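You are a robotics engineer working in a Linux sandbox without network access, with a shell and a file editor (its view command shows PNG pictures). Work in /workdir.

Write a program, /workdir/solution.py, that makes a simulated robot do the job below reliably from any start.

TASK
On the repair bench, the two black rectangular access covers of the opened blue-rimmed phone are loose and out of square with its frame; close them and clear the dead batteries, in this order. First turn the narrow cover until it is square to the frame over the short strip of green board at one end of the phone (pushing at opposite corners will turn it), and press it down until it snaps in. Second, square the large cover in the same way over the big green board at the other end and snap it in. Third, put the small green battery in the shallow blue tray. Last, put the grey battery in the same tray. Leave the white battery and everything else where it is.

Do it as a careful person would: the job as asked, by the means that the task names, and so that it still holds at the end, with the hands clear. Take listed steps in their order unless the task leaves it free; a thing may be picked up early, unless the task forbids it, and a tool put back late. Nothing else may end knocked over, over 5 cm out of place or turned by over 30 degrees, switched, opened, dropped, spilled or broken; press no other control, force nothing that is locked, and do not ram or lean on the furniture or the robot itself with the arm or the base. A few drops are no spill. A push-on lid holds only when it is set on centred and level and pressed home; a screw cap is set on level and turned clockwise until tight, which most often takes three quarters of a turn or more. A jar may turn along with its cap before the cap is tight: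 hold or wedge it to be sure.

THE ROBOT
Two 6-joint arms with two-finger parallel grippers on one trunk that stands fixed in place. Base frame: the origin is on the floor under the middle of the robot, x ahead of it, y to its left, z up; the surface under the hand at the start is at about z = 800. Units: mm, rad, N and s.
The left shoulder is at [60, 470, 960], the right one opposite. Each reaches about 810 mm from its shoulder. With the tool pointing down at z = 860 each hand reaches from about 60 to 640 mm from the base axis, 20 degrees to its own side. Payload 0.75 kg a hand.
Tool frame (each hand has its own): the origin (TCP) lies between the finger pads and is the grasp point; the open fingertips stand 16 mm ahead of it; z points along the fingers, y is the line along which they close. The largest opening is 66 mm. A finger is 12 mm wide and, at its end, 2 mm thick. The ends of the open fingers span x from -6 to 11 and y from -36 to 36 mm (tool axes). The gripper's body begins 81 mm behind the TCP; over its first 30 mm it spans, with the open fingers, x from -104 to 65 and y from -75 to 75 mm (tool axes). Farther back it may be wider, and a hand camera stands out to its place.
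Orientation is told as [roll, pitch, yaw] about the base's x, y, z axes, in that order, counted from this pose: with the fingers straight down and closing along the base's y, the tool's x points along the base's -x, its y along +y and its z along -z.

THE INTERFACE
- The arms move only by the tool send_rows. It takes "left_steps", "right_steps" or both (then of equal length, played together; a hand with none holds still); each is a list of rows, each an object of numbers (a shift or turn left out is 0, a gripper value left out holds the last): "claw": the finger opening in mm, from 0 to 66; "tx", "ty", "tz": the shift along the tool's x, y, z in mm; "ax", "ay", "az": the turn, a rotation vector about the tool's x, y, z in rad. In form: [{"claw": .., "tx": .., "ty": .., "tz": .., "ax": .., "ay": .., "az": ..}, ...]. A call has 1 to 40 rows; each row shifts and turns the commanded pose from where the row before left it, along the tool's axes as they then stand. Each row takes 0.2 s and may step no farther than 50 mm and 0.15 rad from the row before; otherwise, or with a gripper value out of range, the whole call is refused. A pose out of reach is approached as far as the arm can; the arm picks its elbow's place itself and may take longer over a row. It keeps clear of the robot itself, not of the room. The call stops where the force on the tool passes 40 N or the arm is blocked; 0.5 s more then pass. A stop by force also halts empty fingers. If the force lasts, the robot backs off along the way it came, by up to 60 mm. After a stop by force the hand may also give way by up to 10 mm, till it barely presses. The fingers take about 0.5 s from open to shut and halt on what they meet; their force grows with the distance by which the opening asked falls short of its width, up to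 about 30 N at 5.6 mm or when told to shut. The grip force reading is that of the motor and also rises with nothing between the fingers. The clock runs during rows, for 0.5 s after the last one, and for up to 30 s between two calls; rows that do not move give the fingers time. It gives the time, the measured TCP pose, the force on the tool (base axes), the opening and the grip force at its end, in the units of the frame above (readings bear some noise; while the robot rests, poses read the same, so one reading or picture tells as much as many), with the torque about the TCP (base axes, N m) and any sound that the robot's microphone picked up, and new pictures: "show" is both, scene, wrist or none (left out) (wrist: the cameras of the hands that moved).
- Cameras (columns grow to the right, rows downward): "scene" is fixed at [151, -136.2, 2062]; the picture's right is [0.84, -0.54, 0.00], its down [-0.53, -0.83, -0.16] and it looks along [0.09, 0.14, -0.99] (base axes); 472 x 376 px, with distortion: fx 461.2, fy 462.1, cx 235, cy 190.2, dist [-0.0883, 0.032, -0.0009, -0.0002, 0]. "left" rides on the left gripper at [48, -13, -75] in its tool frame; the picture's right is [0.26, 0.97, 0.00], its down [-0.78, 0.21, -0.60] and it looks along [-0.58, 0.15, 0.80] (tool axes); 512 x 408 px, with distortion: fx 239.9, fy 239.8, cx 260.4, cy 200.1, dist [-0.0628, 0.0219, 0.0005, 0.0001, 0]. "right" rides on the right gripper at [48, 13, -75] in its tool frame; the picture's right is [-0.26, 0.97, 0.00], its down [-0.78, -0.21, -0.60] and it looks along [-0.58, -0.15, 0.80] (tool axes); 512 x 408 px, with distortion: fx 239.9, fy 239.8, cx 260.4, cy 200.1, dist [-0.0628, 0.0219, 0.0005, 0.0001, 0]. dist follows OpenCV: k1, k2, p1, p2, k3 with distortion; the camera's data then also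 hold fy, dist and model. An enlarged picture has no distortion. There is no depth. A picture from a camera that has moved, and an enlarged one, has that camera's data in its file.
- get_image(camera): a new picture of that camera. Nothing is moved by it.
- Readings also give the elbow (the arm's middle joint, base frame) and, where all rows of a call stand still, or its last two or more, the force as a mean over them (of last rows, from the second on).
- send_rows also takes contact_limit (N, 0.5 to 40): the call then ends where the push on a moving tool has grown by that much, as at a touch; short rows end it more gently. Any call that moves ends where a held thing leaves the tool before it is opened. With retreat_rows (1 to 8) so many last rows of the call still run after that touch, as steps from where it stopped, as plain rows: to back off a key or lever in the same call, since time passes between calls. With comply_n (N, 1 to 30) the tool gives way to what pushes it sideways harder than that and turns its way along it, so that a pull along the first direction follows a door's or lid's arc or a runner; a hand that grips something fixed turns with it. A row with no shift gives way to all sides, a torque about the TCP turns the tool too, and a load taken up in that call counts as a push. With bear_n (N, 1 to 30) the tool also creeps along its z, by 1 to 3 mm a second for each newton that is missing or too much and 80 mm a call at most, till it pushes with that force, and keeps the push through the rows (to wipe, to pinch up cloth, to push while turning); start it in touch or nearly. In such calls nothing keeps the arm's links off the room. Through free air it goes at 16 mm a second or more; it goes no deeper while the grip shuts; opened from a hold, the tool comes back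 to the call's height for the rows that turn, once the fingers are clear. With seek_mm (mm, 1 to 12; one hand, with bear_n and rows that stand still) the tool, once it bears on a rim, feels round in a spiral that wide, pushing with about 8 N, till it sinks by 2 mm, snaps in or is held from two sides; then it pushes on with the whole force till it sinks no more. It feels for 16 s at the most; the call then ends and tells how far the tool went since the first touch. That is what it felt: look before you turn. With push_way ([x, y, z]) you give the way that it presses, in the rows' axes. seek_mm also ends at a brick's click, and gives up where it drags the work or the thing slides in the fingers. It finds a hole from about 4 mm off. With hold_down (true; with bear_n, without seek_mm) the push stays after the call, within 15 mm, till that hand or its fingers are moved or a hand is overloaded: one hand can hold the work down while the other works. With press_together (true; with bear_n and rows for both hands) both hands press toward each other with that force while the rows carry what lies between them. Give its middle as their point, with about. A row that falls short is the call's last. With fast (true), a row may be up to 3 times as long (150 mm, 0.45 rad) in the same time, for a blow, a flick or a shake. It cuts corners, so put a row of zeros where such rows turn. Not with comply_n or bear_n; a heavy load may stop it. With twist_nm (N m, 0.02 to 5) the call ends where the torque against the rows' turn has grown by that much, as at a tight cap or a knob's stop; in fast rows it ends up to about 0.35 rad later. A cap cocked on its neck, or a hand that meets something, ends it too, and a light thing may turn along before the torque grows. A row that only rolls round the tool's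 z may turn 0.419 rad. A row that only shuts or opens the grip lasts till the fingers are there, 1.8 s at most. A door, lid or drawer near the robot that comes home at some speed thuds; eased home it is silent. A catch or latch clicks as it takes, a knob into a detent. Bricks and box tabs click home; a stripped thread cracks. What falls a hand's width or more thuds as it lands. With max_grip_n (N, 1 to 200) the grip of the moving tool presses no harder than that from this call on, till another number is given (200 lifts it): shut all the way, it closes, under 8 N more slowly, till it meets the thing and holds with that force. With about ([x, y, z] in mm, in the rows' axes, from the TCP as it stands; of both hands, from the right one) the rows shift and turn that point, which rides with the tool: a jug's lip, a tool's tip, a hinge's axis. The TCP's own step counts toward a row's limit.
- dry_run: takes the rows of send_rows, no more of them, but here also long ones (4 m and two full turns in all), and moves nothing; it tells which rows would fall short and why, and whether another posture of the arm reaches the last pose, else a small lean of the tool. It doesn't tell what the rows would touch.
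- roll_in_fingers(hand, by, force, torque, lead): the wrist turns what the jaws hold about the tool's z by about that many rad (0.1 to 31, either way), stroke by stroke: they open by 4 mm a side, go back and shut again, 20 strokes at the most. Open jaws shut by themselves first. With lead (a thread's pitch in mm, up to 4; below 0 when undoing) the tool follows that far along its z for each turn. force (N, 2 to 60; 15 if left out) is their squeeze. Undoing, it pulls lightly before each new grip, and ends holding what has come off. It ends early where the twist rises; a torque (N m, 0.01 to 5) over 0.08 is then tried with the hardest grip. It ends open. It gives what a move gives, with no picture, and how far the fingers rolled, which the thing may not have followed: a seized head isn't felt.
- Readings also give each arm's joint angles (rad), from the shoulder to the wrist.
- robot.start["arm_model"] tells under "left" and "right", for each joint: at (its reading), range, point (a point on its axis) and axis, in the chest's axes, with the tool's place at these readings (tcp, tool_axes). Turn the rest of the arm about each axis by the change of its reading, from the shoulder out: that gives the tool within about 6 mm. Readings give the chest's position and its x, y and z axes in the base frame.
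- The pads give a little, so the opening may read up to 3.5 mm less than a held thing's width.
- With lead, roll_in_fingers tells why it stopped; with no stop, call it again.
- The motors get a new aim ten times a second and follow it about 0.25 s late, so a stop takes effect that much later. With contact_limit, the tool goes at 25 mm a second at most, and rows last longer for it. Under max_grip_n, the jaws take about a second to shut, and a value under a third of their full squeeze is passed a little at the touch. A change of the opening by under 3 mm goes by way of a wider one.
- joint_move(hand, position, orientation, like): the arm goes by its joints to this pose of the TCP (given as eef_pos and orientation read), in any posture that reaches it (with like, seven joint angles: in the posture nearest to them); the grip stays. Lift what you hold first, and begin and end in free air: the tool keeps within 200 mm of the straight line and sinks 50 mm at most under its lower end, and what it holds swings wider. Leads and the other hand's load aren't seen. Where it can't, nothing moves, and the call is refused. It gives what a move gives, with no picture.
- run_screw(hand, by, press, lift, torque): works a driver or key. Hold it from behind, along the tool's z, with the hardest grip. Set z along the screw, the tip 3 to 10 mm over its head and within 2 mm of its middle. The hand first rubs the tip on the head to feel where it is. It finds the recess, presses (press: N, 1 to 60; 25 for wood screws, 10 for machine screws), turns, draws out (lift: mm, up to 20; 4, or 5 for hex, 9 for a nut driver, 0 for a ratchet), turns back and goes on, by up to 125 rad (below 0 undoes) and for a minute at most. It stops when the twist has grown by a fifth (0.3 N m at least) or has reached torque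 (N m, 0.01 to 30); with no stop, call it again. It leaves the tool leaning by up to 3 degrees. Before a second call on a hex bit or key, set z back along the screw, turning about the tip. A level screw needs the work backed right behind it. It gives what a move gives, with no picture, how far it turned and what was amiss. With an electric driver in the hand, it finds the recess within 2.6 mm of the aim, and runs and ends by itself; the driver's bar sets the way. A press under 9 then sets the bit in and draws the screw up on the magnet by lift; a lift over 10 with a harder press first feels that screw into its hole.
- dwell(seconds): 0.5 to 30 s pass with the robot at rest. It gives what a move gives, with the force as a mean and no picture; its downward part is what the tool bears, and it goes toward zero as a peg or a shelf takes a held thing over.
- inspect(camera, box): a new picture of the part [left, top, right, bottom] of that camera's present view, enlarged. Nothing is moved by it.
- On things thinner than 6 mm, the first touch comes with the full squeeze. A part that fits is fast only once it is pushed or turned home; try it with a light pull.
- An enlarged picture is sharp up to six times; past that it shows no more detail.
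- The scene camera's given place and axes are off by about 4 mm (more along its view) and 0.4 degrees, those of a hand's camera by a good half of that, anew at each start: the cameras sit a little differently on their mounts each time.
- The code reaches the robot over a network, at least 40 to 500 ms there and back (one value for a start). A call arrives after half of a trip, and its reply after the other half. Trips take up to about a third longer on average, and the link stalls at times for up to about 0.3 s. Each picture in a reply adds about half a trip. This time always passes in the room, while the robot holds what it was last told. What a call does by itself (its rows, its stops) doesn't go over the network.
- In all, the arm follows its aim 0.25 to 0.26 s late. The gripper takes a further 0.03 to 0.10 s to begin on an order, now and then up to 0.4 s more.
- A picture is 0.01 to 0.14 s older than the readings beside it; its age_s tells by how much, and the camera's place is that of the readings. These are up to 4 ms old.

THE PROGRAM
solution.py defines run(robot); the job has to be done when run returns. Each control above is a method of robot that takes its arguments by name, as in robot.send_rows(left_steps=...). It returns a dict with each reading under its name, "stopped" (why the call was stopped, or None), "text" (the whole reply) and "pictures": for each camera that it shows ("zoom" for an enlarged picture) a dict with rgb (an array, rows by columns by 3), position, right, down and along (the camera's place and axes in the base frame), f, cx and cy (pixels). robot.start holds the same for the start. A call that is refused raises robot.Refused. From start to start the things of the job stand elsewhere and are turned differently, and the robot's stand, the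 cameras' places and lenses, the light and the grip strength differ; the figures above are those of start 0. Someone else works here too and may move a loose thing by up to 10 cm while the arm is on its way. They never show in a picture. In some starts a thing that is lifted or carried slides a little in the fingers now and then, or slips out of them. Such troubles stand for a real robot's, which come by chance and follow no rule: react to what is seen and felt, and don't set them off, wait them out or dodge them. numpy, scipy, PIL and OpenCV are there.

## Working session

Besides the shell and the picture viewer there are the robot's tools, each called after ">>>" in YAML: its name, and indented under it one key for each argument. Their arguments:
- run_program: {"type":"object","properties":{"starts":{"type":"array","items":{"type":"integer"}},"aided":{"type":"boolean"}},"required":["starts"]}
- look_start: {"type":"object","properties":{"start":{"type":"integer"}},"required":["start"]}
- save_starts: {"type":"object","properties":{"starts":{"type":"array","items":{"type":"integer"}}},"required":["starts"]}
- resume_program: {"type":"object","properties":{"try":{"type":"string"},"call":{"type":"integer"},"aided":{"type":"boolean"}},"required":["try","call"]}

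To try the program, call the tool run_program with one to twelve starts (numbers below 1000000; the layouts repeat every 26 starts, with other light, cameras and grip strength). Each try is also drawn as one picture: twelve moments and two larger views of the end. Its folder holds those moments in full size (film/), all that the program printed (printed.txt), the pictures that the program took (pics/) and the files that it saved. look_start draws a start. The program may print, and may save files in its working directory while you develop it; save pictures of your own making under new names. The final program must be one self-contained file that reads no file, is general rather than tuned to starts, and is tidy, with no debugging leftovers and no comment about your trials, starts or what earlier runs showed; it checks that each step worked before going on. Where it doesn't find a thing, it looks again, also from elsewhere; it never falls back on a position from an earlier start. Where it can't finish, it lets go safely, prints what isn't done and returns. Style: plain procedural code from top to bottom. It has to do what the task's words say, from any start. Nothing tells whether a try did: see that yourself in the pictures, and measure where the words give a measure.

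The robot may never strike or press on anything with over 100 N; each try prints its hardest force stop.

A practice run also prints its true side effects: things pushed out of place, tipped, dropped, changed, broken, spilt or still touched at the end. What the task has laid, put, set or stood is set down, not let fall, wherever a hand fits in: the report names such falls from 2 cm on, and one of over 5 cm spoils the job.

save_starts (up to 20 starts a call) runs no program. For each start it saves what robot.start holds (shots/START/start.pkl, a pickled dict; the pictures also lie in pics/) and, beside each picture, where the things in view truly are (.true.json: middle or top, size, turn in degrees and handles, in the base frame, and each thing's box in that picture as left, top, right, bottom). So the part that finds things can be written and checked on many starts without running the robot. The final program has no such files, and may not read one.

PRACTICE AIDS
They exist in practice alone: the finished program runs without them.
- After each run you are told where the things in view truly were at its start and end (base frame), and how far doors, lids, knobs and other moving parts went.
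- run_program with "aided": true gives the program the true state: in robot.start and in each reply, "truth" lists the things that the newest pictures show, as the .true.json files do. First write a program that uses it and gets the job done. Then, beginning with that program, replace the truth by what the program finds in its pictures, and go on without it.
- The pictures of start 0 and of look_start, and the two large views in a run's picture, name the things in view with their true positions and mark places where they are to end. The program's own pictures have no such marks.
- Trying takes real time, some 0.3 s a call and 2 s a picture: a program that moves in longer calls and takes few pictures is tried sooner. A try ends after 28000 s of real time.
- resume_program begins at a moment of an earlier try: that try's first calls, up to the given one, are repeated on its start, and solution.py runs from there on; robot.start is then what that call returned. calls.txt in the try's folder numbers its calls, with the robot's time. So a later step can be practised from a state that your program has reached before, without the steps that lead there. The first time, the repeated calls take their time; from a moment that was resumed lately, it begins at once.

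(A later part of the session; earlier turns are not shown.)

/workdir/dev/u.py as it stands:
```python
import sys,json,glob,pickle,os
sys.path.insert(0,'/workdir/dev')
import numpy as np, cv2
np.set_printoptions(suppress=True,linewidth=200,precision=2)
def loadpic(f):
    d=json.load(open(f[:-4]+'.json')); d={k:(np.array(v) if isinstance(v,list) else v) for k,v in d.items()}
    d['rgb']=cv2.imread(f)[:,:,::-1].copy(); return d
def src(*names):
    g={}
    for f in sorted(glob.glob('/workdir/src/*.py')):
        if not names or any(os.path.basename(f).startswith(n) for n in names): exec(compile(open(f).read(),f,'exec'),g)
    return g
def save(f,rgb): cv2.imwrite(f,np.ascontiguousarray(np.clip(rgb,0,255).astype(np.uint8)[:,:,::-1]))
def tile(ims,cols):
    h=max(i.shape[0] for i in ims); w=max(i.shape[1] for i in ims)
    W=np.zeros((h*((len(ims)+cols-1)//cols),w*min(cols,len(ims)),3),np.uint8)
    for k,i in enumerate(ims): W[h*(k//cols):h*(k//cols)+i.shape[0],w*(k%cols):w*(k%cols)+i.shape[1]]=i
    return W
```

```bash
cd /workdir && cat src/35_edges.py src/40_things.py src/45_fit.py
```

```text
# ---------------------------------------------------------------- edge models
# A model is a table of edge points: x, y, z, the edge's direction (3 columns; the brighter side is on
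# its right in a picture), the height of the wall under it and the radius to which that is rounded off.


def outline(x, y, z, length, width, radius, wall=0.0, bulge=0.0, bright=False, pitch=1.5):
    """Edge points of a rounded rectangle; `bright` if it is lighter than what is around it."""
    rows = []
    halves = np.array([length, width]) / 2
    for k in range(4):
        normal, along = about_z(k * np.pi / 2)[:2, 0], about_z(k * np.pi / 2)[:2, 1]
        out, span = halves[k % 2], halves[1 - k % 2] - radius
        count = int(2 * span / pitch)
        for s in ((np.arange(count) + 0.5) / max(count, 1) * 2 - 1) * span:
            rows.append(np.r_[normal * out + along * s, normal])
        count = int(radius * np.pi / 2 / pitch + 0.5)
        for a in (np.arange(count) + 0.5) / max(count, 1) * np.pi / 2:
            ray = normal * np.cos(a) + along * np.sin(a)
            rows.append(np.r_[normal * (out - radius) + along * span + ray * radius, ray])
    rows = np.array(rows)
    ones = np.ones((len(rows), 1))
    way = rows[:, [3, 2]] * ([1, -1] if bright else [-1, 1])
    return np.hstack([rows[:, :2] + [x, y], z * ones, way, 0 * ones, wall * ones, bulge * ones])


def stroke(corners, pitch=1.5):
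    """Edge points along a line through `corners`."""
    rows = []
    for start, end in zip(corners[:-1], corners[1:]):
        way = np.subtract(end, start)
        length = np.linalg.norm(way)
        for s in np.arange(pitch, length - pitch / 2, pitch):
            rows.append(np.r_[start + way * s / length, way / length, 0.0, 0.0])
    return np.array(rows)


def shade(picture, thing):
    """The colour channel in which this thing stands out from what it lies on."""
    return cv2.GaussianBlur(picture["rgb"][:, :, thing["channel"]].astype(np.float32), (0, 0), 0.7)


def edge_points(picture, seen, model):
    """Points (camera frame), pixels and pixel normals of a model whose pose in the camera is `seen`."""
    outward = model[:, [4, 3, 5]] * [1, -1, 0]
    sight = model[:, :3] - inverse(seen)[:3, 3]
    slant = np.arctan2(np.sum(sight * outward, axis=1), -sight[:, 2])
    points = model[:, :3] + outward * (model[:, 7] * (np.cos(slant) - 1))[:, None]
    points[:, 2] += model[:, 7] * np.sin(slant) - model[:, 6] * (slant < 0)
    points = apply(seen, points)
    pixels = project(picture, points)
    way = project(picture, points + 0.1 * model[:, 3:6] @ seen[:3, :3].T) - pixels
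    return points, pixels, way[:, ::-1] * [-1, 1] / np.maximum(np.linalg.norm(way, axis=1, keepdims=True), 1e-9)


def edge_offsets(image, pixels, normals, reach):
    """For each pixel, how far along its normal the nearest clear edge lies, and how clear it is (0 to 1)."""
    steps = np.arange(-np.ceil(reach) - 1.5, np.ceil(reach) + 1.6, 0.5)
    line = pixels[:, None] + steps[None, :, None] * normals[:, None]
    side = normals[:, None, ::-1] * [1, -1]
    profile = sum(sample(image, line + s * side) for s in (-1.2, 0.0, 1.2)) / 3
    slope = profile[:, 4:] - profile[:, :-4]
    steps = steps[2:-2]
    contrast = slope / (profile[:, 4:] + profile[:, :-4] + 40)
    peak = (slope[:, 1:-1] >= slope[:, :-2]) & (slope[:, 1:-1] > slope[:, 2:])
    score = peak * np.clip(contrast[:, 1:-1], 0, 0.25) * np.exp(-0.5 * (steps[1:-1] / reach) ** 2)
    row, best = np.arange(len(pixels)), score.argmax(axis=1) + 1
    before, top, after = (slope[row, best + k] for k in (-1, 0, 1))
    offset = steps[best] + 0.25 * np.clip((after - before) / np.maximum(2 * top - before - after, 1e-6), -1, 1)
    return offset, np.clip((contrast[row, best] - 0.025) / 0.06, 0, 1) * (score[row, best - 1] > 0)


# ---------------------------------------------------------------- the things of the job (mm)

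BENCH = 800.0
MIDDLE = frame([400.0, 40.0, BENCH])  # of the part of the bench that the hands reach

# One finger, with y counted outward from its face: its outline as the camera sees it, and two hulls.
FINGER_EDGES = [[(-18.3, 3.7, -36.8), (-4.75, 0, 0), (4.75, 0, 0)], [(4.75, 2.77, 0), (11.0, 17.0, -31.8)]]
FINGER_HULLS = [
    [(-5, 0, 0), (5, 0, 0), (5, 3, 0), (-30, 5, -66), (16, 0, -56), (16, 28, -56), (-30, 40, -66)],
    [(16, 0, -56), (16, 28, -56), (24, 0, -62), (24, 34, -62), (24, 0, -80), (24, 60, -80), (-30, 5, -75), (-30, 60, -75)],
]

# Colours, as the logarithms of green over red and of blue over red.
GREY, GREEN, BLUE, YELLOW, ORANGE = (0, -0.08), (0.22, 0), (0.35, 0.74), (-0.16, -0.65), (-0.32, -0.55)


def eye(x, y, z, radius=1.7):
    return outline(x, y, z, 2 * radius, 2 * radius, radius, bright=True, pitch=min(1.5, 0.75 * radius))


def plate(x, y, z, length, width, pitch=1.5):
    return outline(x, y, z, length, width, 0, bright=True, pitch=pitch)


def patch(x, y, z, length, width, colour):
    xs, ys = np.meshgrid(np.linspace(-0.5, 0.5, 7) * length + x, np.linspace(-0.5, 0.5, 7) * width + y)
    return np.stack([xs, ys, np.full_like(xs, z)], -1), colour


def make_thing(name, size, edges, patches=(), **more):
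    """A thing's frame has its origin in the middle of its underside."""
    return {"name": name, "size": np.array(size), "model": np.vstack(edges), "patches": patches, "channel": 0,
            "floor": [0, 0, size[2]], "base": None, "pose": None, "hand": None, "slid": np.zeros(3), **more}


def make_things():
    phone = make_thing(
        "phone", (74, 157, 7),
        [outline(0, 0, 4.6, 74, 157, 9, wall=1.4, bulge=2.4, pitch=2.0), plate(31.6, -17.55, 5.65, 5.0, 73.0, pitch=3.0),
         eye(-7.4, -23.95, 2.7, 1.1), eye(13.35, -29.05, 2.7, 1.0), eye(-24.7, 6.05, 2.7, 1.0)],
        [patch(0, -5, 2.7, 40, 60, GREY), patch(31.5, -18, 5.6, 2, 56, ORANGE)], floor=[0, -5, 2.7])
    narrow = make_thing(
        "narrow cover", (69, 20.6, 3.7),
        [plate(3.0, 2.97, 4.0, 31.5, 6.55), plate(-21.0, 6.5, 4.05, 8.65, 3.15), plate(12.3, -5.4, 3.9, 8.05, 1.8),
         eye(-28.0, -3, 3.8), eye(28.0, -3, 3.8)],
        base="phone", bed=3.6, seat=frame([0, -66.0, 3.6]))
    large = make_thing(
        "large cover", (69, 58, 3.7),
        [plate(17.0, 7.85, 3.8, 15.55, 29.55), plate(-19.5, -7.15, 3.6, 13.3, 20.35), plate(16.9, -14.15, 3.8, 8.65, 3.1),
         eye(-0.05, -1.05, 3.95, 4.6), eye(-0.05, -11.15, 3.95, 4.6), eye(-28.9, 20.95, 3.4), eye(28.9, -25.3, 3.4)],
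        base="phone", bed=3.6, seat=frame([0, 47.2, 3.6]))
    green = make_thing(
        "green battery", (44, 60, 4.6), [outline(0, 0, 4.4, 44, 60, 1.5, wall=4.0)],
        [patch(0, 0, 4.6, 36, 40, GREEN), patch(0, 26.5, 4.6, 36, 2, YELLOW)], channel=2, base="tray", bed=2.0, slot=35)
    grey = make_thing(
        "grey battery", (61, 73, 4.6), [outline(0, 0, 4.4, 61, 73, 1.5, wall=4.0)],
        [patch(0, 0, 4.6, 52, 52, GREY), patch(0, 32.7, 4.6, 52, 2, YELLOW)], channel=2, base="tray", bed=2.0, slot=24)
    tray = make_thing(
        "tray", (115, 135, 13), [outline(0, 0, 12.5, 115, 135, 7, wall=12, pitch=2.5)],
        [patch(-45, 0, 2, 6, 110, BLUE), patch(45, 0, 2, 6, 110, BLUE)], floor=[0, 0, 2])
    return {"phone": phone, "narrow": narrow, "large": large, "green": green, "grey": grey, "tray": tray}


def corners(thing, pose, inset=0.0):
    """The corners of a thing's box at this pose."""
    size = thing["size"] - [2 * inset, 2 * inset, 0]
    return apply(pose, np.array([(x, y, z) for x in (-0.5, 0.5) for y in (-0.5, 0.5) for z in (0, 1)]) * size)


def both_fingers(points, width):
    points = np.array(points, float) + [0, width / 2, 0]
    return points * [1, -1, 1], points[::-1]


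# ---------------------------------------------------------------- finding things in a view

# Doubts: how far a pose may be off, as three shifts (mm) and three turns (degrees) in base axes.
FIXED = [0.001] * 6
LEVEL = [4, 4, 0.01, 0.01, 0.01, 4]
LOOSE = [3, 3, 3, 3, 3, 4]
HAND_CAMERA = [0.01, 0.01, 3, 1, 1, 0.01]
SCENE_CAMERA = [0.01, 0.01, 5, 0.2, 0.2, 0.01]
GLARE = 0.25  # how far bright areas may spread over their edges (pixels)
HALF_TURN = frame([0, 0, 0], about_z(np.pi))


def nudged(pose, change, pivot):
    """`pose` turned about `pivot` and shifted, both in base axes."""
    spin = turn(change[3:])
    return frame(spin @ (pose[:3, 3] - pivot) + pivot + change[:3], spin @ pose[:3, :3])


def colour_error(view, thing, seen):
    """How far the colours of a thing's patches are from the right ones; a hidden patch counts as middling."""
    errors = []
    for points, colour in thing["patches"]:
        points = apply(seen, points)
        rgb = np.log(sample(view["picture"]["rgb"], project(view["picture"], points))[in_view(view, points)] + 5.0)
        shades = np.outer(np.linspace(0.8, 2, 7), colour)
        errors.append(np.linalg.norm(np.median(rgb[:, 1:] - rgb[:, :1], axis=0) - shades, axis=1).min() if len(rgb) > 12 else 0.25)
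    return max(errors, default=0.0)


def fit(view, thing, guess, doubt, camera_doubt, reaches):
    """Adjust a thing's pose, and the camera's, until its model lies on edges at most `reaches` pixels away.

    Tells the share of the model that is "shown", and the share of that which the picture bears out ("match").
    """
    picture = view["picture"]
    image = shade(picture, thing)
    doubts = np.r_[camera_doubt[:3], np.radians(camera_doubt[3:]), doubt[:3], np.radians(doubt[3:]), GLARE]
    camera, pose, change = view["pose"], guess, np.zeros(13)
    for reach in reaches:
        points, pixels, normals = edge_points(picture, inverse(camera) @ pose, thing["model"])
        visible = in_view(view, points[None])[0]
        offset, clear = edge_offsets(image, pixels + change[12] * normals, normals, reach)
        pull = np.stack([np.sum((project(picture, points + axis / 100) - pixels) * normals, 1) * 100 for axis in camera[:3, :3]], 1)
        points = apply(camera, points)
        slope = np.column_stack([-pull, np.cross(pull, points - view["pivot"]),
                                 pull, np.cross(points - guess[:3, 3], pull), np.ones(len(pull))])
        step = np.zeros(13)
        for scale in (reach, reach / 2, reach / 3, reach / 3):
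            robust = slope.T * clear * visible / (1 + ((offset - slope @ step) / scale) ** 2) ** 2
            step = np.linalg.solve(robust @ slope + np.diag(doubts ** -2), robust @ offset - change / doubts ** 2)
        change += step
        camera, pose = nudged(view["pose"], change[:6], view["pivot"]), nudged(guess, change[6:12], guess[:3, 3])
    match = np.sum(visible & (clear > 0.3) & (np.abs(offset) < 0.7 * reach)) / max(visible.sum(), 12)
    return {"camera": camera, "pose": pose, "shown": visible.mean(), "match": match,
            "colour": colour_error(view, thing, inverse(camera) @ pose)}


def merit(result):
    return result["match"] + 0.3 * result["shown"] - 0.5 * max(0.0, result["colour"] - 0.2)


def search(view, thing, guess, radius, degrees, cell, count=1):
    """The likeliest poses of a thing in the plane of `guess`, at most this far from it, best first."""
    picture, model = view["picture"], thing["model"]
    model = model[::max(1, len(model) // 90)]
    inner, edge = int(radius / cell), int(np.hypot(model[:, 0], model[:, 1]).max() / cell) + 2
    ticks = np.arange(-inner - edge, inner + edge + 1) * cell
    grid = np.stack(np.broadcast_arrays(ticks[None, :], ticks[:, None], np.median(model[:, 2])), -1)
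    points = apply(inverse(view["pose"]) @ guess, grid)
    plan = cv2.GaussianBlur(np.log(sample(shade(picture, thing), project(picture, points)) + 20), (0, 0), 0.6)
    along_y, along_x = np.gradient(plan)
    strength, known = np.hypot(along_x, along_y), in_view(view, points)
    maps = []
    for angle in np.arange(24) * np.pi / 12:
        agree = (along_x * np.cos(angle) + along_y * np.sin(angle)) / (strength + 1e-6)
        score = np.clip(agree * 5 - 4, 0, 1) * np.clip(strength / 0.07, 0, 1)
        score = cv2.GaussianBlur(cv2.dilate(score.astype(np.float32), np.ones((2, 2), np.uint8)), (0, 0), 0.8)
        maps.append(np.where(known, score, 0.3).astype(np.float32))
    side, steps = 2 * inner + 1, int(np.radians(degrees) * edge / 1.5)
    yaws = np.arange(-steps, steps + 1) * 1.5 / edge
    scores = np.zeros((len(yaws), side, side), np.float32)
    for total, yaw in zip(scores, yaws):
        cells = np.ceil(model[:, :2] @ about_z(yaw)[:2, :2].T / cell).astype(int) + edge
        ways = np.round((np.arctan2(-model[:, 3], model[:, 4]) + yaw) * 12 / np.pi).astype(int) % 24
        for (column, row), way in zip(cells, ways):
            total += maps[way][row:row + side, column:column + side]
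    best, best_yaw, poses = scores.max(axis=0), scores.argmax(axis=0), []
    while len(poses) < count and best.max() > 0:
        row, column = np.unravel_index(best.argmax(), best.shape)
        poses.append(guess @ frame([(column - inner) * cell, (row - inner) * cell, 0], about_z(yaws[best_yaw[row, column]])))
        cv2.circle(best, (int(column), int(row)), 8, -1, -1)
    return poses
```

```bash
cd /workdir && cat src/50_look.py
```

```text
def credible(result):
    return result["match"] > 0.62 and result["shown"] > 0.25 and result["colour"] < 0.55


def best_fit(view, thing, guesses, doubt, camera_doubt, reaches):
    results = [fit(view, thing, guess, doubt, camera_doubt, reaches) for guess in guesses]
    return max(filter(credible, results), key=merit, default=None)


def better(near, far):
    """A fit near the expected place gives way only to a clearly better one elsewhere."""
    return far if far and (not near or merit(far) > merit(near) + 0.1) else near


def find_anywhere(view, thing, middle, radius, camera_doubt):
    """The best fit of a thing that lies on the bench within `radius` of `middle`, or None."""
    guesses = search(view, thing, at_height(levelled(middle), BENCH), radius, 90, 2.0, 5)
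    return best_fit(view, thing, guesses + [guess @ HALF_TURN for guess in guesses], LEVEL, camera_doubt, (4, 3, 2, 2, 1.5))


def find_level(view, thing):
    """The fit of a thing on the bench, near its last place or farther off; it also corrects the camera's pose."""
    last = at_height(levelled(thing["pose"]), BENCH)
    guesses = [last] + search(view, thing, last, 18, 12, 1.5, 2)
    near = best_fit(view, thing, guesses, LEVEL, HAND_CAMERA, (7, 5, 3, 2, 2, 1.5))
    if near and near["match"] > 0.8:
        return near
    return better(near, find_anywhere(view, thing, thing["pose"], 130, HAND_CAMERA))


def lying_flat(thing, pose, base):
    """The pose of a thing if it lay flat at that place: inside its base, on the base's rim or on the bench."""
    within, half = inverse(base["pose"]) @ pose, base["size"][:2] / 2
    if np.all(np.abs(corners(thing, within, 2)[:, :2]) < half - 1):
        return at_height(levelled(pose), BENCH + thing["bed"])
    return at_height(levelled(pose), BENCH + base["size"][2] * np.all(np.abs(within[:2, 3]) < half))


def find_loose(view, thing, base):
    """The fit of a thing that is held, or that lies in or on its base in any way."""
    reaches, found = (3, 2.5, 2, 1.5, 1.5), None
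    if thing["pose"] is not None:
        guesses = [guess for up in (0, -3.5, 3.5) for guess in search(view, thing, raised(thing["pose"], up), 8, 10, 0.8)]
        found = best_fit(view, thing, guesses, LOOSE, FIXED, reaches)
    if not thing["hand"] and not (found and found["match"] > 0.8):
        guesses = [guess for up in (2, 7) for guess in search(view, thing, raised(base["pose"], up), 120, 180, 1.3, 3)]
        found = better(found, best_fit(view, thing, guesses, LOOSE, FIXED, reaches))
    if not found:
        return None
    # Height and tilt are hard to see: unless the picture clearly differs, they are taken as expected.
    expected = thing["pose"] if thing["hand"] else lying_flat(thing, found["pose"], base)
    off = inverse(expected) @ found["pose"]
    if abs(off[2, 3] - 0.5) < 3 and tilt_of(off) < 0.08:
        return best_fit(view, thing, [expected @ at_height(levelled(off), 0)], LEVEL, FIXED, (4,) + reaches) or found
    return found


# ---------------------------------------------------------------- looking

LOOK_HEIGHT = 60.0  # of the fingertips over the bench


def measure_tips(arm, picture):
    """Find the open fingertips in a hand camera's picture: this fixes where they are for that camera."""
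    edges = [stroke(finger, 1.0) for edge in FINGER_EDGES for finger in both_fingers(edge, arm["width"])]
    fingers, view = make_thing("fingers", (0, 0, 0), edges), plain_view(picture)
    guesses = [arm["read"] @ TIP @ frame(shift) for shift in np.vstack([np.zeros(3), 3 * np.eye(3), -3 * np.eye(3)])]
    best = best_fit(view, fingers, guesses, [4, 4, 4, 0.1, 0.1, 0.1], FIXED, (10, 7, 5, 3, 2, 2, 1.5))
    if best:
        arm["tip"] = inverse(arm["read"]) @ best["pose"]


def hand_picture(arm):
    return arm["robot"].get_image(camera=arm["side"])["pictures"][arm["side"]]


def hand_view(arm):
    tips, view = true_pose(arm), plain_view(hand_picture(arm))
    view.update(pose=tips @ inverse(arm["read"] @ arm["tip"]) @ view["pose"], pivot=tips[:3, 3])
    return hiding(view, [apply(tips, finger) for hull in FINGER_HULLS for finger in both_fingers(hull, arm["width"])])


def scene_view(robot):
    """An enlarged picture of the bench within the hands' reach."""
    camera = robot.start["pictures"]["scene"]
    area = apply(MIDDLE, [(x, y, 0) for x in (-230, 230) for y in (-340, 360)])
    pixels = project(camera, apply(inverse(camera_pose(camera)), area))
    box = np.r_[np.maximum(pixels.min(axis=0), 0), np.minimum(pixels.max(axis=0), camera["rgb"].shape[1::-1])]
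    return plain_view(robot.inspect(camera="scene", box=[int(value) for value in box])["pictures"]["zoom"])


def is_over(thing, base):
    if thing["hand"] or thing["pose"] is None:
        return True
    return np.all(np.abs(apply(inverse(base["pose"]), thing["pose"][:3, 3])[:2]) < base["size"][:2] / 2 + 15)


def see(arm, things, thing):
    """Measure a thing from where the hand is, with the phone or tray that it is on or over. False if it isn't seen.

    What lies on the bench gives the camera's true height and tilt, and so the arm's error.
    """
    view, base, riders = hand_view(arm), thing, []
    if thing["base"] and is_over(thing, things[thing["base"]]):
        base = things[thing["base"]]
        riders = [other for other in things.values() if other["base"] == thing["base"] and is_over(other, base)]
    if thing["hand"]:
        thing["pose"] = true_pose(arm) @ thing["in hand"]
    known = [rider for rider in riders if rider["pose"] is not None]
    found = find_level(hiding(view, [corners(rider, rider["pose"], 1.5) for rider in known]), base)
    if not found:
        return False
    read, tips = arm["read"] @ arm["tip"], found["camera"] @ inverse(view["pose"]) @ true_pose(arm)
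    arm["shift"], arm["spin"] = tips[:3, 3] - read[:3, 3], tips[:3, :3] @ read[:3, :3].T
    for rider in known:
        rider["pose"] = tips @ rider["in hand"] if rider["hand"] else found["pose"] @ inverse(base["pose"]) @ rider["pose"]
    base["pose"], view["pose"] = found["pose"], found["camera"]
    for rider in riders:
        if rider is thing or rider["pose"] is None:
            found = find_loose(view, rider, base)
            if found:
                rider["pose"] = found["pose"]
            elif rider is thing:
                return False
    if thing["hand"]:
        thing["in hand"] = inverse(tips) @ thing["pose"]
    return True


def must_see(arm, things, thing):
    if not see(arm, things, thing):
        raise RuntimeError(f"lost sight of the {thing['name']}")


def withdraw(arm, height=LOOK_HEIGHT):
    """Lift the hand to this height over the bench, at first straight up, and only then open it."""
    now = true_pose(arm)
    if now[2, 3] < BENCH + 25:
        move(arm, raised(now, 18))
    if now[2, 3] < BENCH + height - 15:
        move(arm, within_reach(arm, at_height(now, BENCH + height)), speed=120, claw=WIDE)


def park(arm):
    """Take the hand out of the way and out of the fixed camera's view of the bench."""
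    place = np.array([340.0, np.copysign(420.0, arm["shoulder"][1]), BENCH + 220])
    if np.linalg.norm(true_pose(arm)[:3, 3] - place) > 40:
        withdraw(arm)
        move(arm, pointing_down(place, 0.0), speed=200, claw=WIDE)


def clear_way(arms, arm):
    for other in arms:
        if other is not arm:
            park(other)


def survey(arms, things, arm=None):
    """Look over the whole bench with the fixed camera, or with this arm's."""
    clear_way(arms, arm)
    if arm:
        withdraw(arm)
        move(arm, pointing_down([380.0, np.copysign(110.0, arm["shoulder"][1]), BENCH + 230], 0.0), speed=200, claw=WIDE)
    view = hand_view(arm) if arm else scene_view(arms[0]["robot"])
    for key in ("phone", "tray", "green", "grey"):
        found = find_anywhere(view, things[key], MIDDLE, 380, HAND_CAMERA if arm else SCENE_CAMERA)
        if found:
            things[key]["pose"] = found["pose"]
    things["narrow"]["pose"] = things["large"]["pose"] = None


def hover(arms, pose, height):
    """Bring the nearer hand over this pose, square to it; returns its arm."""
    arm = min(arms, key=lambda arm: bearing(arm, pose[:3, 3])[0])
    clear_way(arms, arm)
    outward = bearing(arm, pose[:3, 3])[1]
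    yaw = outward + wrap(2 * (yaw_of(pose) - outward)) / 2
    withdraw(arm)
    move(arm, within_reach(arm, pointing_down(np.r_[pose[:2, 3], BENCH + height], yaw)), speed=160, claw=WIDE)
    return arm


def look_over(arms, things, thing):
    """Find a thing from above; if it isn't where it was, or its base is unknown, search with each camera in turn."""
    base = things[thing["base"]]
    for round_, looker in enumerate([None, None, *arms]):
        if round_ > 0:
            survey(arms, things, looker)
        if base["pose"] is not None:
            for height in (LOOK_HEIGHT, 2.2 * LOOK_HEIGHT):
                if see(hover(arms, (base if thing["pose"] is None else thing)["pose"], height), things, thing):
                    return
    raise RuntimeError(f"cannot find the {thing['name']} or the {base['name']}")
```

```bash
cd /workdir && cat src/60_handle.py src/70_job.py; cat dev/h.py dev/mk dev/lg dev/rp.py
```

```text
# ---------------------------------------------------------------- handling things

GRIP = 20.0  # N
CARRY_HEIGHT = 22.0  # of a carried thing over the bench: just clear of the tray's rim


def gap(thing, pose, other):
    """How far apart the thing's corners are at these two poses, seen from above."""
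    return np.linalg.norm((corners(thing, pose) - corners(thing, other))[:, :2], axis=1).max()


def settled(pose):
    """A measured pose without a tilt that is too small to be real."""
    return levelled(pose) if tilt_of(pose) < 0.06 else pose


def width_at(thing, grasp):
    return np.abs(grasp[:2, 1]) @ thing["size"][:2]


def crowded(things, thing, grasp):
    """Whether an open finger would come down on a neighbour of the thing."""
    fingers = apply(thing["pose"] @ grasp, [(0, side * (width_at(thing, grasp) / 2 + 5), 0) for side in (-1, 1)])
    for other in things.values():
        if other is not thing and "seat" not in other and other["pose"] is not None and not is_over(thing, other):
            if np.all(np.abs(apply(inverse(other["pose"]), fingers)[:, :2]) < other["size"][:2] / 2 + 6, axis=1).any():
                return True
    return False


def easiest_carry(arms, things, thing, spots, leans):
    """The best arm, grasp (in the thing's frame) and spot (in its base's), and the arm's stretch at both ends."""
    base, plans = things[thing["base"]], []
    for arm, quarter, lean in itertools.product(arms, range(4), leans):
        grasp = pointing_down([0, 0, 0.5 + 4.7 * abs(np.sin(lean))], quarter * np.pi / 2, lean)
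        if width_at(thing, grasp) > WIDE - 4:
            continue
        awkward = 3 * abs(lean) + (lean < 0) + width_at(thing, grasp) / 40 + 6 * crowded(things, thing, grasp)
        for spot in spots:
            ends = [levelled(thing["pose"]) @ grasp, base["pose"] @ spot @ grasp]
            postures = [posture(arm, within_reach(arm, end)) for end in ends]
            if all(angles is not None for angles in postures):
                stretches = np.array([stretch(arm, reading_for(arm, end)) for end in ends])
                cost = awkward + 0.3 * abs(postures[0][5] - postures[1][5]) + max(0, stretches.max() - 555) / 8
                plans.append((cost + 50 * (stretches.max() > WORK_REACH), arm, grasp, spot, stretches))
    if not plans:
        raise RuntimeError(f"no way to take the {thing['name']}")
    return min(plans, key=lambda plan: plan[0])[1:]


def slide(arms, things, thing, shift):
    """Slide a thing over the bench with the fingertips resting on it."""
    arm = hover(arms, thing["pose"], LOOK_HEIGHT)
    must_see(arm, things, thing)
    place = apply(thing["pose"], thing["floor"])
    distance, outward = bearing(arm, place)
    tips = pointing_down(place, outward, -0.4 if distance + max(0, shift @ about_z(outward)[:, 0]) > 555 else 0.0)
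    move(arm, raised(tips, 20), speed=80, claw=22)
    move(arm, raised(tips, -2), raised(frame(shift) @ tips, -2), speed=25)
    withdraw(arm)
    for other in things.values():
        if other["pose"] is not None and other["base"] and things[other["base"]] is thing and is_over(other, thing):
            other["pose"] = frame(shift) @ other["pose"]
    thing["pose"] = frame(shift) @ thing["pose"]
    thing["slid"] = thing["slid"] + shift


def prepare(arms, things, thing, spots, leans):
    """Find a thing and the way to carry it, first drawing nearer what is out of reach."""
    base = things[thing["base"]]
    for _ in range(4):
        look_over(arms, things, thing)
        arm, grasp, spot, stretches = easiest_carry(arms, things, thing, spots, leans)
        if stretches.max() <= WORK_REACH:
            clear_way(arms, arm)
            return arm, grasp, spot
        far = thing if stretches[0] > stretches[1] and not is_over(thing, base) else base
        inward = -about_z(bearing(arm, far["pose"][:3, 3])[1])[:, 0]
        slide(arms, things, far, inward * min(40.0, stretches.max() - WORK_REACH + 8))
    raise RuntimeError(f"the {thing['name']} stays out of reach")


def come_over(arm, things, thing, grasp):
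    """Bring the open fingers close over a thing, looking on the way; returns the fingertips' pose on it."""
    withdraw(arm)
    for height, speed in ((45, 160), (14, 50)):
        planned = thing["pose"]
        move(arm, raised(settled(planned) @ grasp, height), speed=speed, claw=WIDE)
        must_see(arm, things, thing)
        if gap(thing, thing["pose"], planned) > 25:
            raise RuntimeError(f"the {thing['name']} has moved")
    return settled(thing["pose"]) @ grasp


def check_hold(arm, thing, width):
    if abs(arm["width"] + 1 - width) > 4.5:
        raise RuntimeError(f"the {thing['name']} is not in the fingers")


def pick_up(arm, things, thing, grasp):
    tips, width = come_over(arm, things, thing, grasp), width_at(thing, grasp)
    set_fingers(arm, width + 8)
    arrive(arm, tips, 1.2, 0.7, tries=4)
    thing["hand"], thing["in hand"] = arm["side"], inverse(grasp)
    set_fingers(arm, 0, max_grip_n=GRIP)
    check_hold(arm, thing, width)
    thing["in hand"] = frame([0, 0, true_pose(arm)[2, 3] - tips[2, 3]]) @ inverse(grasp)
    move(arm, at_height(true_pose(arm), max(BENCH + CARRY_HEIGHT, tips[2, 3] + 10)), speed=25)
    check_hold(arm, thing, width)


def release(arm, thing):
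    thing["pose"], thing["hand"] = true_pose(arm) @ thing["in hand"], None
    set_fingers(arm, arm["width"] + 6)
    withdraw(arm)


def set_down(arm, things, thing, spot, tolerance):
    """Carry the held thing to a spot on its base, and let it go once it is seen to be there."""
    base, width = things[thing["base"]], arm["width"] + 1
    for attempt in range(10):
        target = base["pose"] @ spot
        tips = target @ inverse(thing["in hand"])
        tips[2, 3] = max(tips[2, 3], target[2, 3])
        near = attempt > 0 and gap(thing, thing["pose"], target) < 8
        if near:
            arrive(arm, tips, 0.75 * tolerance, 1.0, tries=8)
        else:
            over = raised(tips, BENCH + CARRY_HEIGHT - target[2, 3])
            move(arm, at_height(true_pose(arm), over[2, 3]), over, speed=80)
        check_hold(arm, thing, width)
        must_see(arm, things, thing)
        if near and gap(thing, thing["pose"], base["pose"] @ spot) < tolerance * (1 + attempt / 20):
            break
    release(arm, thing)


def let_go(arms, things):
    """Set down whatever is still held, right where it is, and lift the hands."""
    for arm in arms:
        for thing in things.values():
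            if thing["hand"] == arm["side"]:
                now = true_pose(arm)
                if arm["width"] > 2 and now[2, 3] > BENCH + 9:
                    move(arm, at_height(now, BENCH + 7), speed=25)
                release(arm, thing)
                thing["pose"] = at_height(levelled(thing["pose"]), BENCH + 3)
        withdraw(arm)


# ---------------------------------------------------------------- the job


def off_seat(things, cover):
    """The cover's pose in the frame of its seat."""
    return inverse(things["phone"]["pose"] @ cover["seat"]) @ cover["pose"]


def lies_in_seat(things, cover):
    off = off_seat(things, cover)
    return gap(cover, off, np.eye(4)) < 2.5 and off[2, 3] < 1.2


def press_in(arm, things, cover, grasp):
    tips = raised(come_over(arm, things, cover, grasp), cover["size"][2])
    if not lies_in_seat(things, cover):
        raise RuntimeError(f"the {cover['name']} does not lie in its seat")
    set_fingers(arm, 5)
    arrive(arm, tips, 1.5, 1.5, tries=3)
    for force in (6, 12, 20):
        if not arm["snaps"]:
            bear_down(arm, force)
    withdraw(arm)


def close_cover(arms, things, cover):
    """Turn a cover square over its seat, lay it in and press it until it is heard to snap."""
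    arm, grasp, seat = prepare(arms, things, cover, [cover["seat"]], [0.0])
    if not lies_in_seat(things, cover):
        pick_up(arm, things, cover, grasp)
        set_down(arm, things, cover, raised(seat, 4.2), 0.6)
        cover["pose"] = at_height(cover["pose"], BENCH + seat[2, 3])
    press_in(arm, things, cover, grasp)
    must_see(arm, things, cover)
    if not (any(arm["snaps"] for arm in arms) and lies_in_seat(things, cover)):
        raise RuntimeError(f"the {cover['name']} has not snapped in")


def in_tray(things, battery):
    box = corners(battery, inverse(things["tray"]["pose"]) @ battery["pose"])
    return np.all(np.abs(box[:, :2]) < things["tray"]["size"][:2] / 2) and box[::2, 2].max() < 9


def put_in_tray(arms, things, battery):
    """Lay a battery in one half of the tray, across it."""
    tray, other = things["tray"], things["grey" if battery is things["green"] else "green"]
    sides = [-1, 1]
    if tray["pose"] is not None and other["pose"] is not None and is_over(other, tray):
        sides = [-np.sign(apply(inverse(tray["pose"]), other["pose"][:3, 3])[1])]
    spots = [frame([0, side * battery["slot"], 2.5], about_z(way * np.pi / 2)) for side in sides for way in (-1, 1)]
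    arm, grasp, spot = prepare(arms, things, battery, spots, [0.0, 0.25, -0.25, 0.45, -0.45, 0.6])
    if not in_tray(things, battery):
        pick_up(arm, things, battery, grasp)
        set_down(arm, things, battery, spot, 2.5)
        must_see(arm, things, battery)
        if not in_tray(things, battery):
            raise RuntimeError(f"the {battery['name']} does not lie in the tray")


def run(robot):
    arms, things = [make_arm(robot, side) for side in ("right", "left")], make_things()
    steps = [(close_cover, "narrow"), (close_cover, "large"), (put_in_tray, "green"), (put_in_tray, "grey")]
    for arm in arms:
        measure_tips(arm, robot.start["pictures"][arm["side"]])
    setbacks = 0
    while steps and setbacks < 8:
        step, key = steps[0]
        try:
            let_go(arms, things)
            step(arms, things, things[key])
        except (RuntimeError, robot.Refused) as trouble:
            print(f"Setback: {trouble}.")
            setbacks += 1
        else:
            steps, setbacks = steps[1:], 0
            for arm in arms:
                arm["snaps"] = 0
    let_go(arms, things)
    clear_way(arms, None)
    print("Not done: " + ", ".join(things[key]["name"] for _, key in steps) if steps else "All done.")

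# ---- dev harness
import pickle,time
np.set_printoptions(suppress=True,linewidth=200,precision=2)
KEY={'phone':'blue opened phone','narrow':'speaker cover','large':'board cover','green':'old green battery','grey':'worn grey battery','tray':'shallow blue tray'}
LOG=open('log.txt','w'); REC=[]; SEEN=[]; G={}
def note(*a): print(*a,file=LOG,flush=True)
def sh(p): return None if p is None else np.r_[p[:3,3],np.degrees(Rotation.from_matrix(p[:3,:3]).as_euler('xyz'))].round(1)
def sht(p): return sh(p@frame([0,0,0],DOWN))
class Spy:
    def __init__(s,r): s.r=r; s.start=r.start; s.Refused=r.Refused; s.last=r.start; s.n=0; s.t=0
    def __getattr__(s,n):
        def f(**k):
            rep=getattr(s.r,n)(**k); s.last=rep; s.n+=1; s.t=rep.get('time_s',s.t)
            REC.append((n,k,{a:b for a,b in rep.items() if a!='pictures'}))
            if rep.get('stopped'): note('   STOP',s.n,rep['stopped'])
            if rep.get('heard'): note('   HEARD',s.n,rep['heard'])
            return rep
        return f
def spy_on(name,after=None,before=None):
    old=globals()[name]
    def new(*a,**k):
        if before: before(*a,**k)
        try: r=old(*a,**k)
        except RuntimeError as e:
            if name in ('close_cover','put_in_tray'): note('!! SETBACK',G['robot'].n,e)
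            raise
        if after: after(r,*a,**k)
        return r
    new.__name__=name; globals()[name]=new
def res(r): return '-' if not r else '%.2f/%.2f/%.2f'%(r['match'],r['shown'],r['colour'])
Q=[]
spy_on('find_level',lambda r,v,t:Q.append(t['name'][:5]+' '+res(r)))
spy_on('find_loose',lambda r,v,t,b:Q.append(t['name'][:5]+' '+res(r)))
spy_on('find_anywhere',lambda r,v,t,*a:Q.append('(any '+t['name'][:5]+' '+res(r)+')'))
def _before_see(arm,things,thing):
    G['pre']=pickle.dumps(({k:v for k,v in arm.items() if k!='robot'},{k:{a:b for a,b in t.items() if a in('pose','hand','in hand')} for k,t in things.items()},thing['name']))
def _see(r,arm,things,thing):
    SEEN.append((G['robot'].n,G['pre']))
    b=things[thing['base']] if thing['base'] else None
    rel=sh(thing['pose'])
    if b and thing['pose'] is not None and is_over(thing,b): rel='rel %s base %s'%(sh(inverse(b['pose']@thing.get('seat',np.eye(4)))@thing['pose']),sh(b['pose'])[[0,1,5]])
    note(' ',G['robot'].n,arm['side'][0],'H' if thing['hand'] else '', 'z%.1f'%true_pose(arm)[2,3],' '.join(Q),rel,'err',np.r_[arm['shift'][2],np.degrees(turn_of(arm['spin']))[:2]].round(1),'' if r else 'NOT SEEN'); Q.clear()
spy_on('see',_see,_before_see)
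spy_on('survey',lambda r,arms,things,arm=None:(note('survey',G['robot'].n,' '.join(Q),[sh(t['pose'])[[0,1,5]] for t in things.values() if t['pose'] is not None]),Q.clear()))
spy_on('easiest_carry',lambda r,*a:note('plan',r[0]['side'],sht(r[1])[3:],sh(r[2])[[1,5]],r[3].round()))
spy_on('measure_tips',lambda r,arm,p:note('tips',arm['side'],sh(arm['tip'])[:3]))
for _n in ('close_cover','put_in_tray'): spy_on(_n,None,lambda arms,things,t:note('==',t['name'],G['robot'].n,'t',G['robot'].t))
spy_on('slide',None,lambda arms,things,t,s:note('slide',t['name'],s))
spy_on('bear_down',None,lambda arm,f:note('   press',f,G['robot'].n))
spy_on('check_hold',None,lambda arm,t,w:abs(arm['width']+1-w)>1.5 and note('   width',arm['width'],w))
def _arr(r,arm,goal,*a,**k): note('   arrive x%d'%(G['robot'].n-G['n0']),(true_pose(arm)[:3,3]-goal[:3,3]).round(1),'z%.1f'%goal[2,3])
spy_on('arrive',_arr,lambda *a,**k:G.update(n0=G['robot'].n))
_run=run
def run(robot):
    G['robot']=Spy(robot); t=time.process_time()
    try: _run(G['robot'])
    finally:
        note('END calls',G['robot'].n,'t',G['robot'].t,'cpu',round(time.process_time()-t)); pickle.dump(REC,open('rec.pkl','wb')); pickle.dump(SEEN,open('seen.pkl','wb'))
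#!/bin/bash
cd /workdir; cat src/*.py dev/h.py $1 > solution.py; python3 -m py_compile solution.py
#!/bin/bash
# usage: lg start  -> newest log of that start
cat $(ls -d /workdir/runs/*_start$1 | tail -1)/log.txt | sed 's/  */ /g; s/\. / /g; s/\.\]/]/g; s/\[ /[/g; s/array//g; s/\.,/,/g'
# replay helper: rebuild the views of a run
from u import *
import time
globals().update(src())
def sh(p): return None if p is None else np.r_[p[:3,3],np.degrees(Rotation.from_matrix(p[:3,:3]).as_euler('xyz'))].round(1)
def rundir(s): return sorted(glob.glob(f'/workdir/runs/*_start{s}'))[-1] if '_' not in str(s) else f'/workdir/runs/{s}'
class Rb:
    def __init__(s,pic): s.pic=pic
    def get_image(s,camera): return {'pictures':{camera:s.pic}}
def state(s,n):
    d=rundir(s)
    for k,b in pickle.load(open(d+'/seen.pkl','rb')):
        if k==n:
            arm,th,name=pickle.loads(b); T=make_things()
            for k in th: T[k].update(th[k])
            rec=pickle.load(open(d+'/rec.pkl','rb')); i=sum(r[0] in('get_image','inspect') for r in rec[:n])-1
            f=sorted((x for x in glob.glob(d+'/pics/*.png') if '/000_' not in x),key=lambda x:int(os.path.basename(x).split('_')[0])); arm['robot']=Rb(loadpic(f[i]))
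            return arm,T,[t for t in T.values() if t['name']==name][0]
def calls(s): return [k for k,b in pickle.load(open(rundir(s)+'/seen.pkl','rb'))]
def draw(view,items,k=2,camera=None):
    pic=view['picture']; im=cv2.resize(pic['rgb'],None,fx=k,fy=k,interpolation=cv2.INTER_CUBIC)
    for t,pose in items:
        pts,px,n=edge_points(pic,inverse(view['pose'] if camera is None else camera)@pose,t['model']); vis=in_view(view,pts[None])[0]
        off,cl=edge_offsets(shade(pic,t),px,n,1.5)
        for p,v,o,c in zip(px,vis,off,cl):
            q=np.round((p+0.5)*k-0.5).astype(int)
            if 0<=q[0]<im.shape[1]-1 and 0<=q[1]<im.shape[0]-1: im[q[1]:q[1]+2,q[0]:q[0]+2]=(0,0,255) if not v else (0,255,0) if c>0.3 and abs(o)<1.05 else (255,0,0)
    return im
if __name__=='__main__':
    ims=[]
    for a in sys.argv[1:]:
        s,n=a.split(':'); arm,T,t=state(s,int(n)); ok=see(arm,T,t); v=hand_view(arm)
        b=T[t['base']] if t['base'] and is_over(t,T[t['base']]) else None
        im=draw(v,[(x,x['pose']) for x in (b,t) if x is not None and x['pose'] is not None],k=1.5)
        cv2.putText(im,a,(5,20),0,0.7,(255,255,0),2); ims.append(im[:480]); print(a,ok)
    save('dev/m.png',tile(ims,2))
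```

View /workdir/start0/pics/000_scene.png

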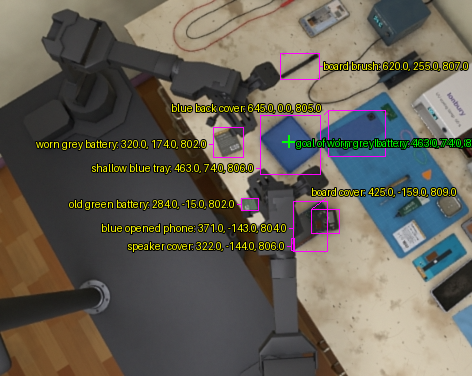

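```bash
cd /workdir && ls runs | tail -20 && python3 dev/rp.py 151:19 151:21 2>&1 | tail -5; cat dev/u.py; cat dev/w7.py
```

```text
009_start8
010_start1
010_start3
011_start0
012_start0
013_start0
014_start0
015_start0
016_start0
016_start3
017_start0
018_start0
018_start16
018_start2
019_start104
019_start106
020_start130
020_start140
020_start146
020_start151
151:19 True
151:21 True
import sys,json,glob,pickle,os
sys.path.insert(0,'/workdir/dev')
import numpy as np, cv2
np.set_printoptions(suppress=True,linewidth=200,precision=2)
def loadpic(f):
    d=json.load(open(f[:-4]+'.json')); d={k:(np.array(v) if isinstance(v,list) else v) for k,v in d.items()}
    d['rgb']=cv2.imread(f)[:,:,::-1].copy(); return d
def src(*names):
    g={}
    for f in sorted(glob.glob('/workdir/src/*.py')):
        if not names or any(os.path.basename(f).startswith(n) for n in names): exec(compile(open(f).read(),f,'exec'),g)
    return g
def save(f,rgb): cv2.imwrite(f,np.ascontiguousarray(np.clip(rgb,0,255).astype(np.uint8)[:,:,::-1]))
def tile(ims,cols):
    h=max(i.shape[0] for i in ims); w=max(i.shape[1] for i in ims)
    W=np.zeros((h*((len(ims)+cols-1)//cols),w*min(cols,len(ims)),3),np.uint8)
    for k,i in enumerate(ims): W[h*(k//cols):h*(k//cols)+i.shape[0],w*(k%cols):w*(k%cols)+i.shape[1]]=i
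    return W
from rp import *
BA={(s,n):(cam,read,tip) for s,n,cam,read,tip in pickle.load(open('dev/BA.pkl','rb'))}; COV=pickle.load(open('dev/COV.pkl','rb'))
g=see.__globals__; old=g['best_fit']; L=[]
def bf(view,thing,guesses,doubt,cd,re):
    if len(sys.argv)>1: g['GLARE']=float(sys.argv[1]) if thing['name']=='phone' else 0.25
    r=old(view,thing,guesses,doubt,cd,re)
    if r: L.append((thing['name'],doubt,r))
    return r
g['best_fit']=bf
E=[]
for (s,n),(cam,read,tip) in BA.items():
    arm,T,t=state(s,n); L.clear(); ok=see(arm,T,t); P=inverse(T['phone']['pose']); k='narrow' if t is T['narrow'] else 'large'
    d=(P@t['pose']); e=np.r_[d[:2,3],yaw_of(d)*50]-COV[s][k]; dt=(P@true_pose(arm))[:3,3]-(cam@tip)[:3,3]
    lo=[r for nm,dd,r in L if nm==t['name'] and dd is LOOSE][-1]; ph=[r for nm,dd,r in L if nm=='phone'][-1]
    E.append(np.r_[e,dt,lo['pose'][2,3]-(803.6 if k=='narrow' else 807),np.degrees(tilt_of(lo['pose'])),true_pose(arm)[2,3]-800])
    if np.abs(e).max()>0.45 or abs(dt[2])>1.2: print(s,n,k,E[-1],'%.2f %.2f'%(ph['match'],ph['shown']))
E=np.array(E)
for m in (E[:,-1]<35,E[:,-1]>35): print('mean',E[m].mean(0),'\nstd ',E[m].std(0))
```

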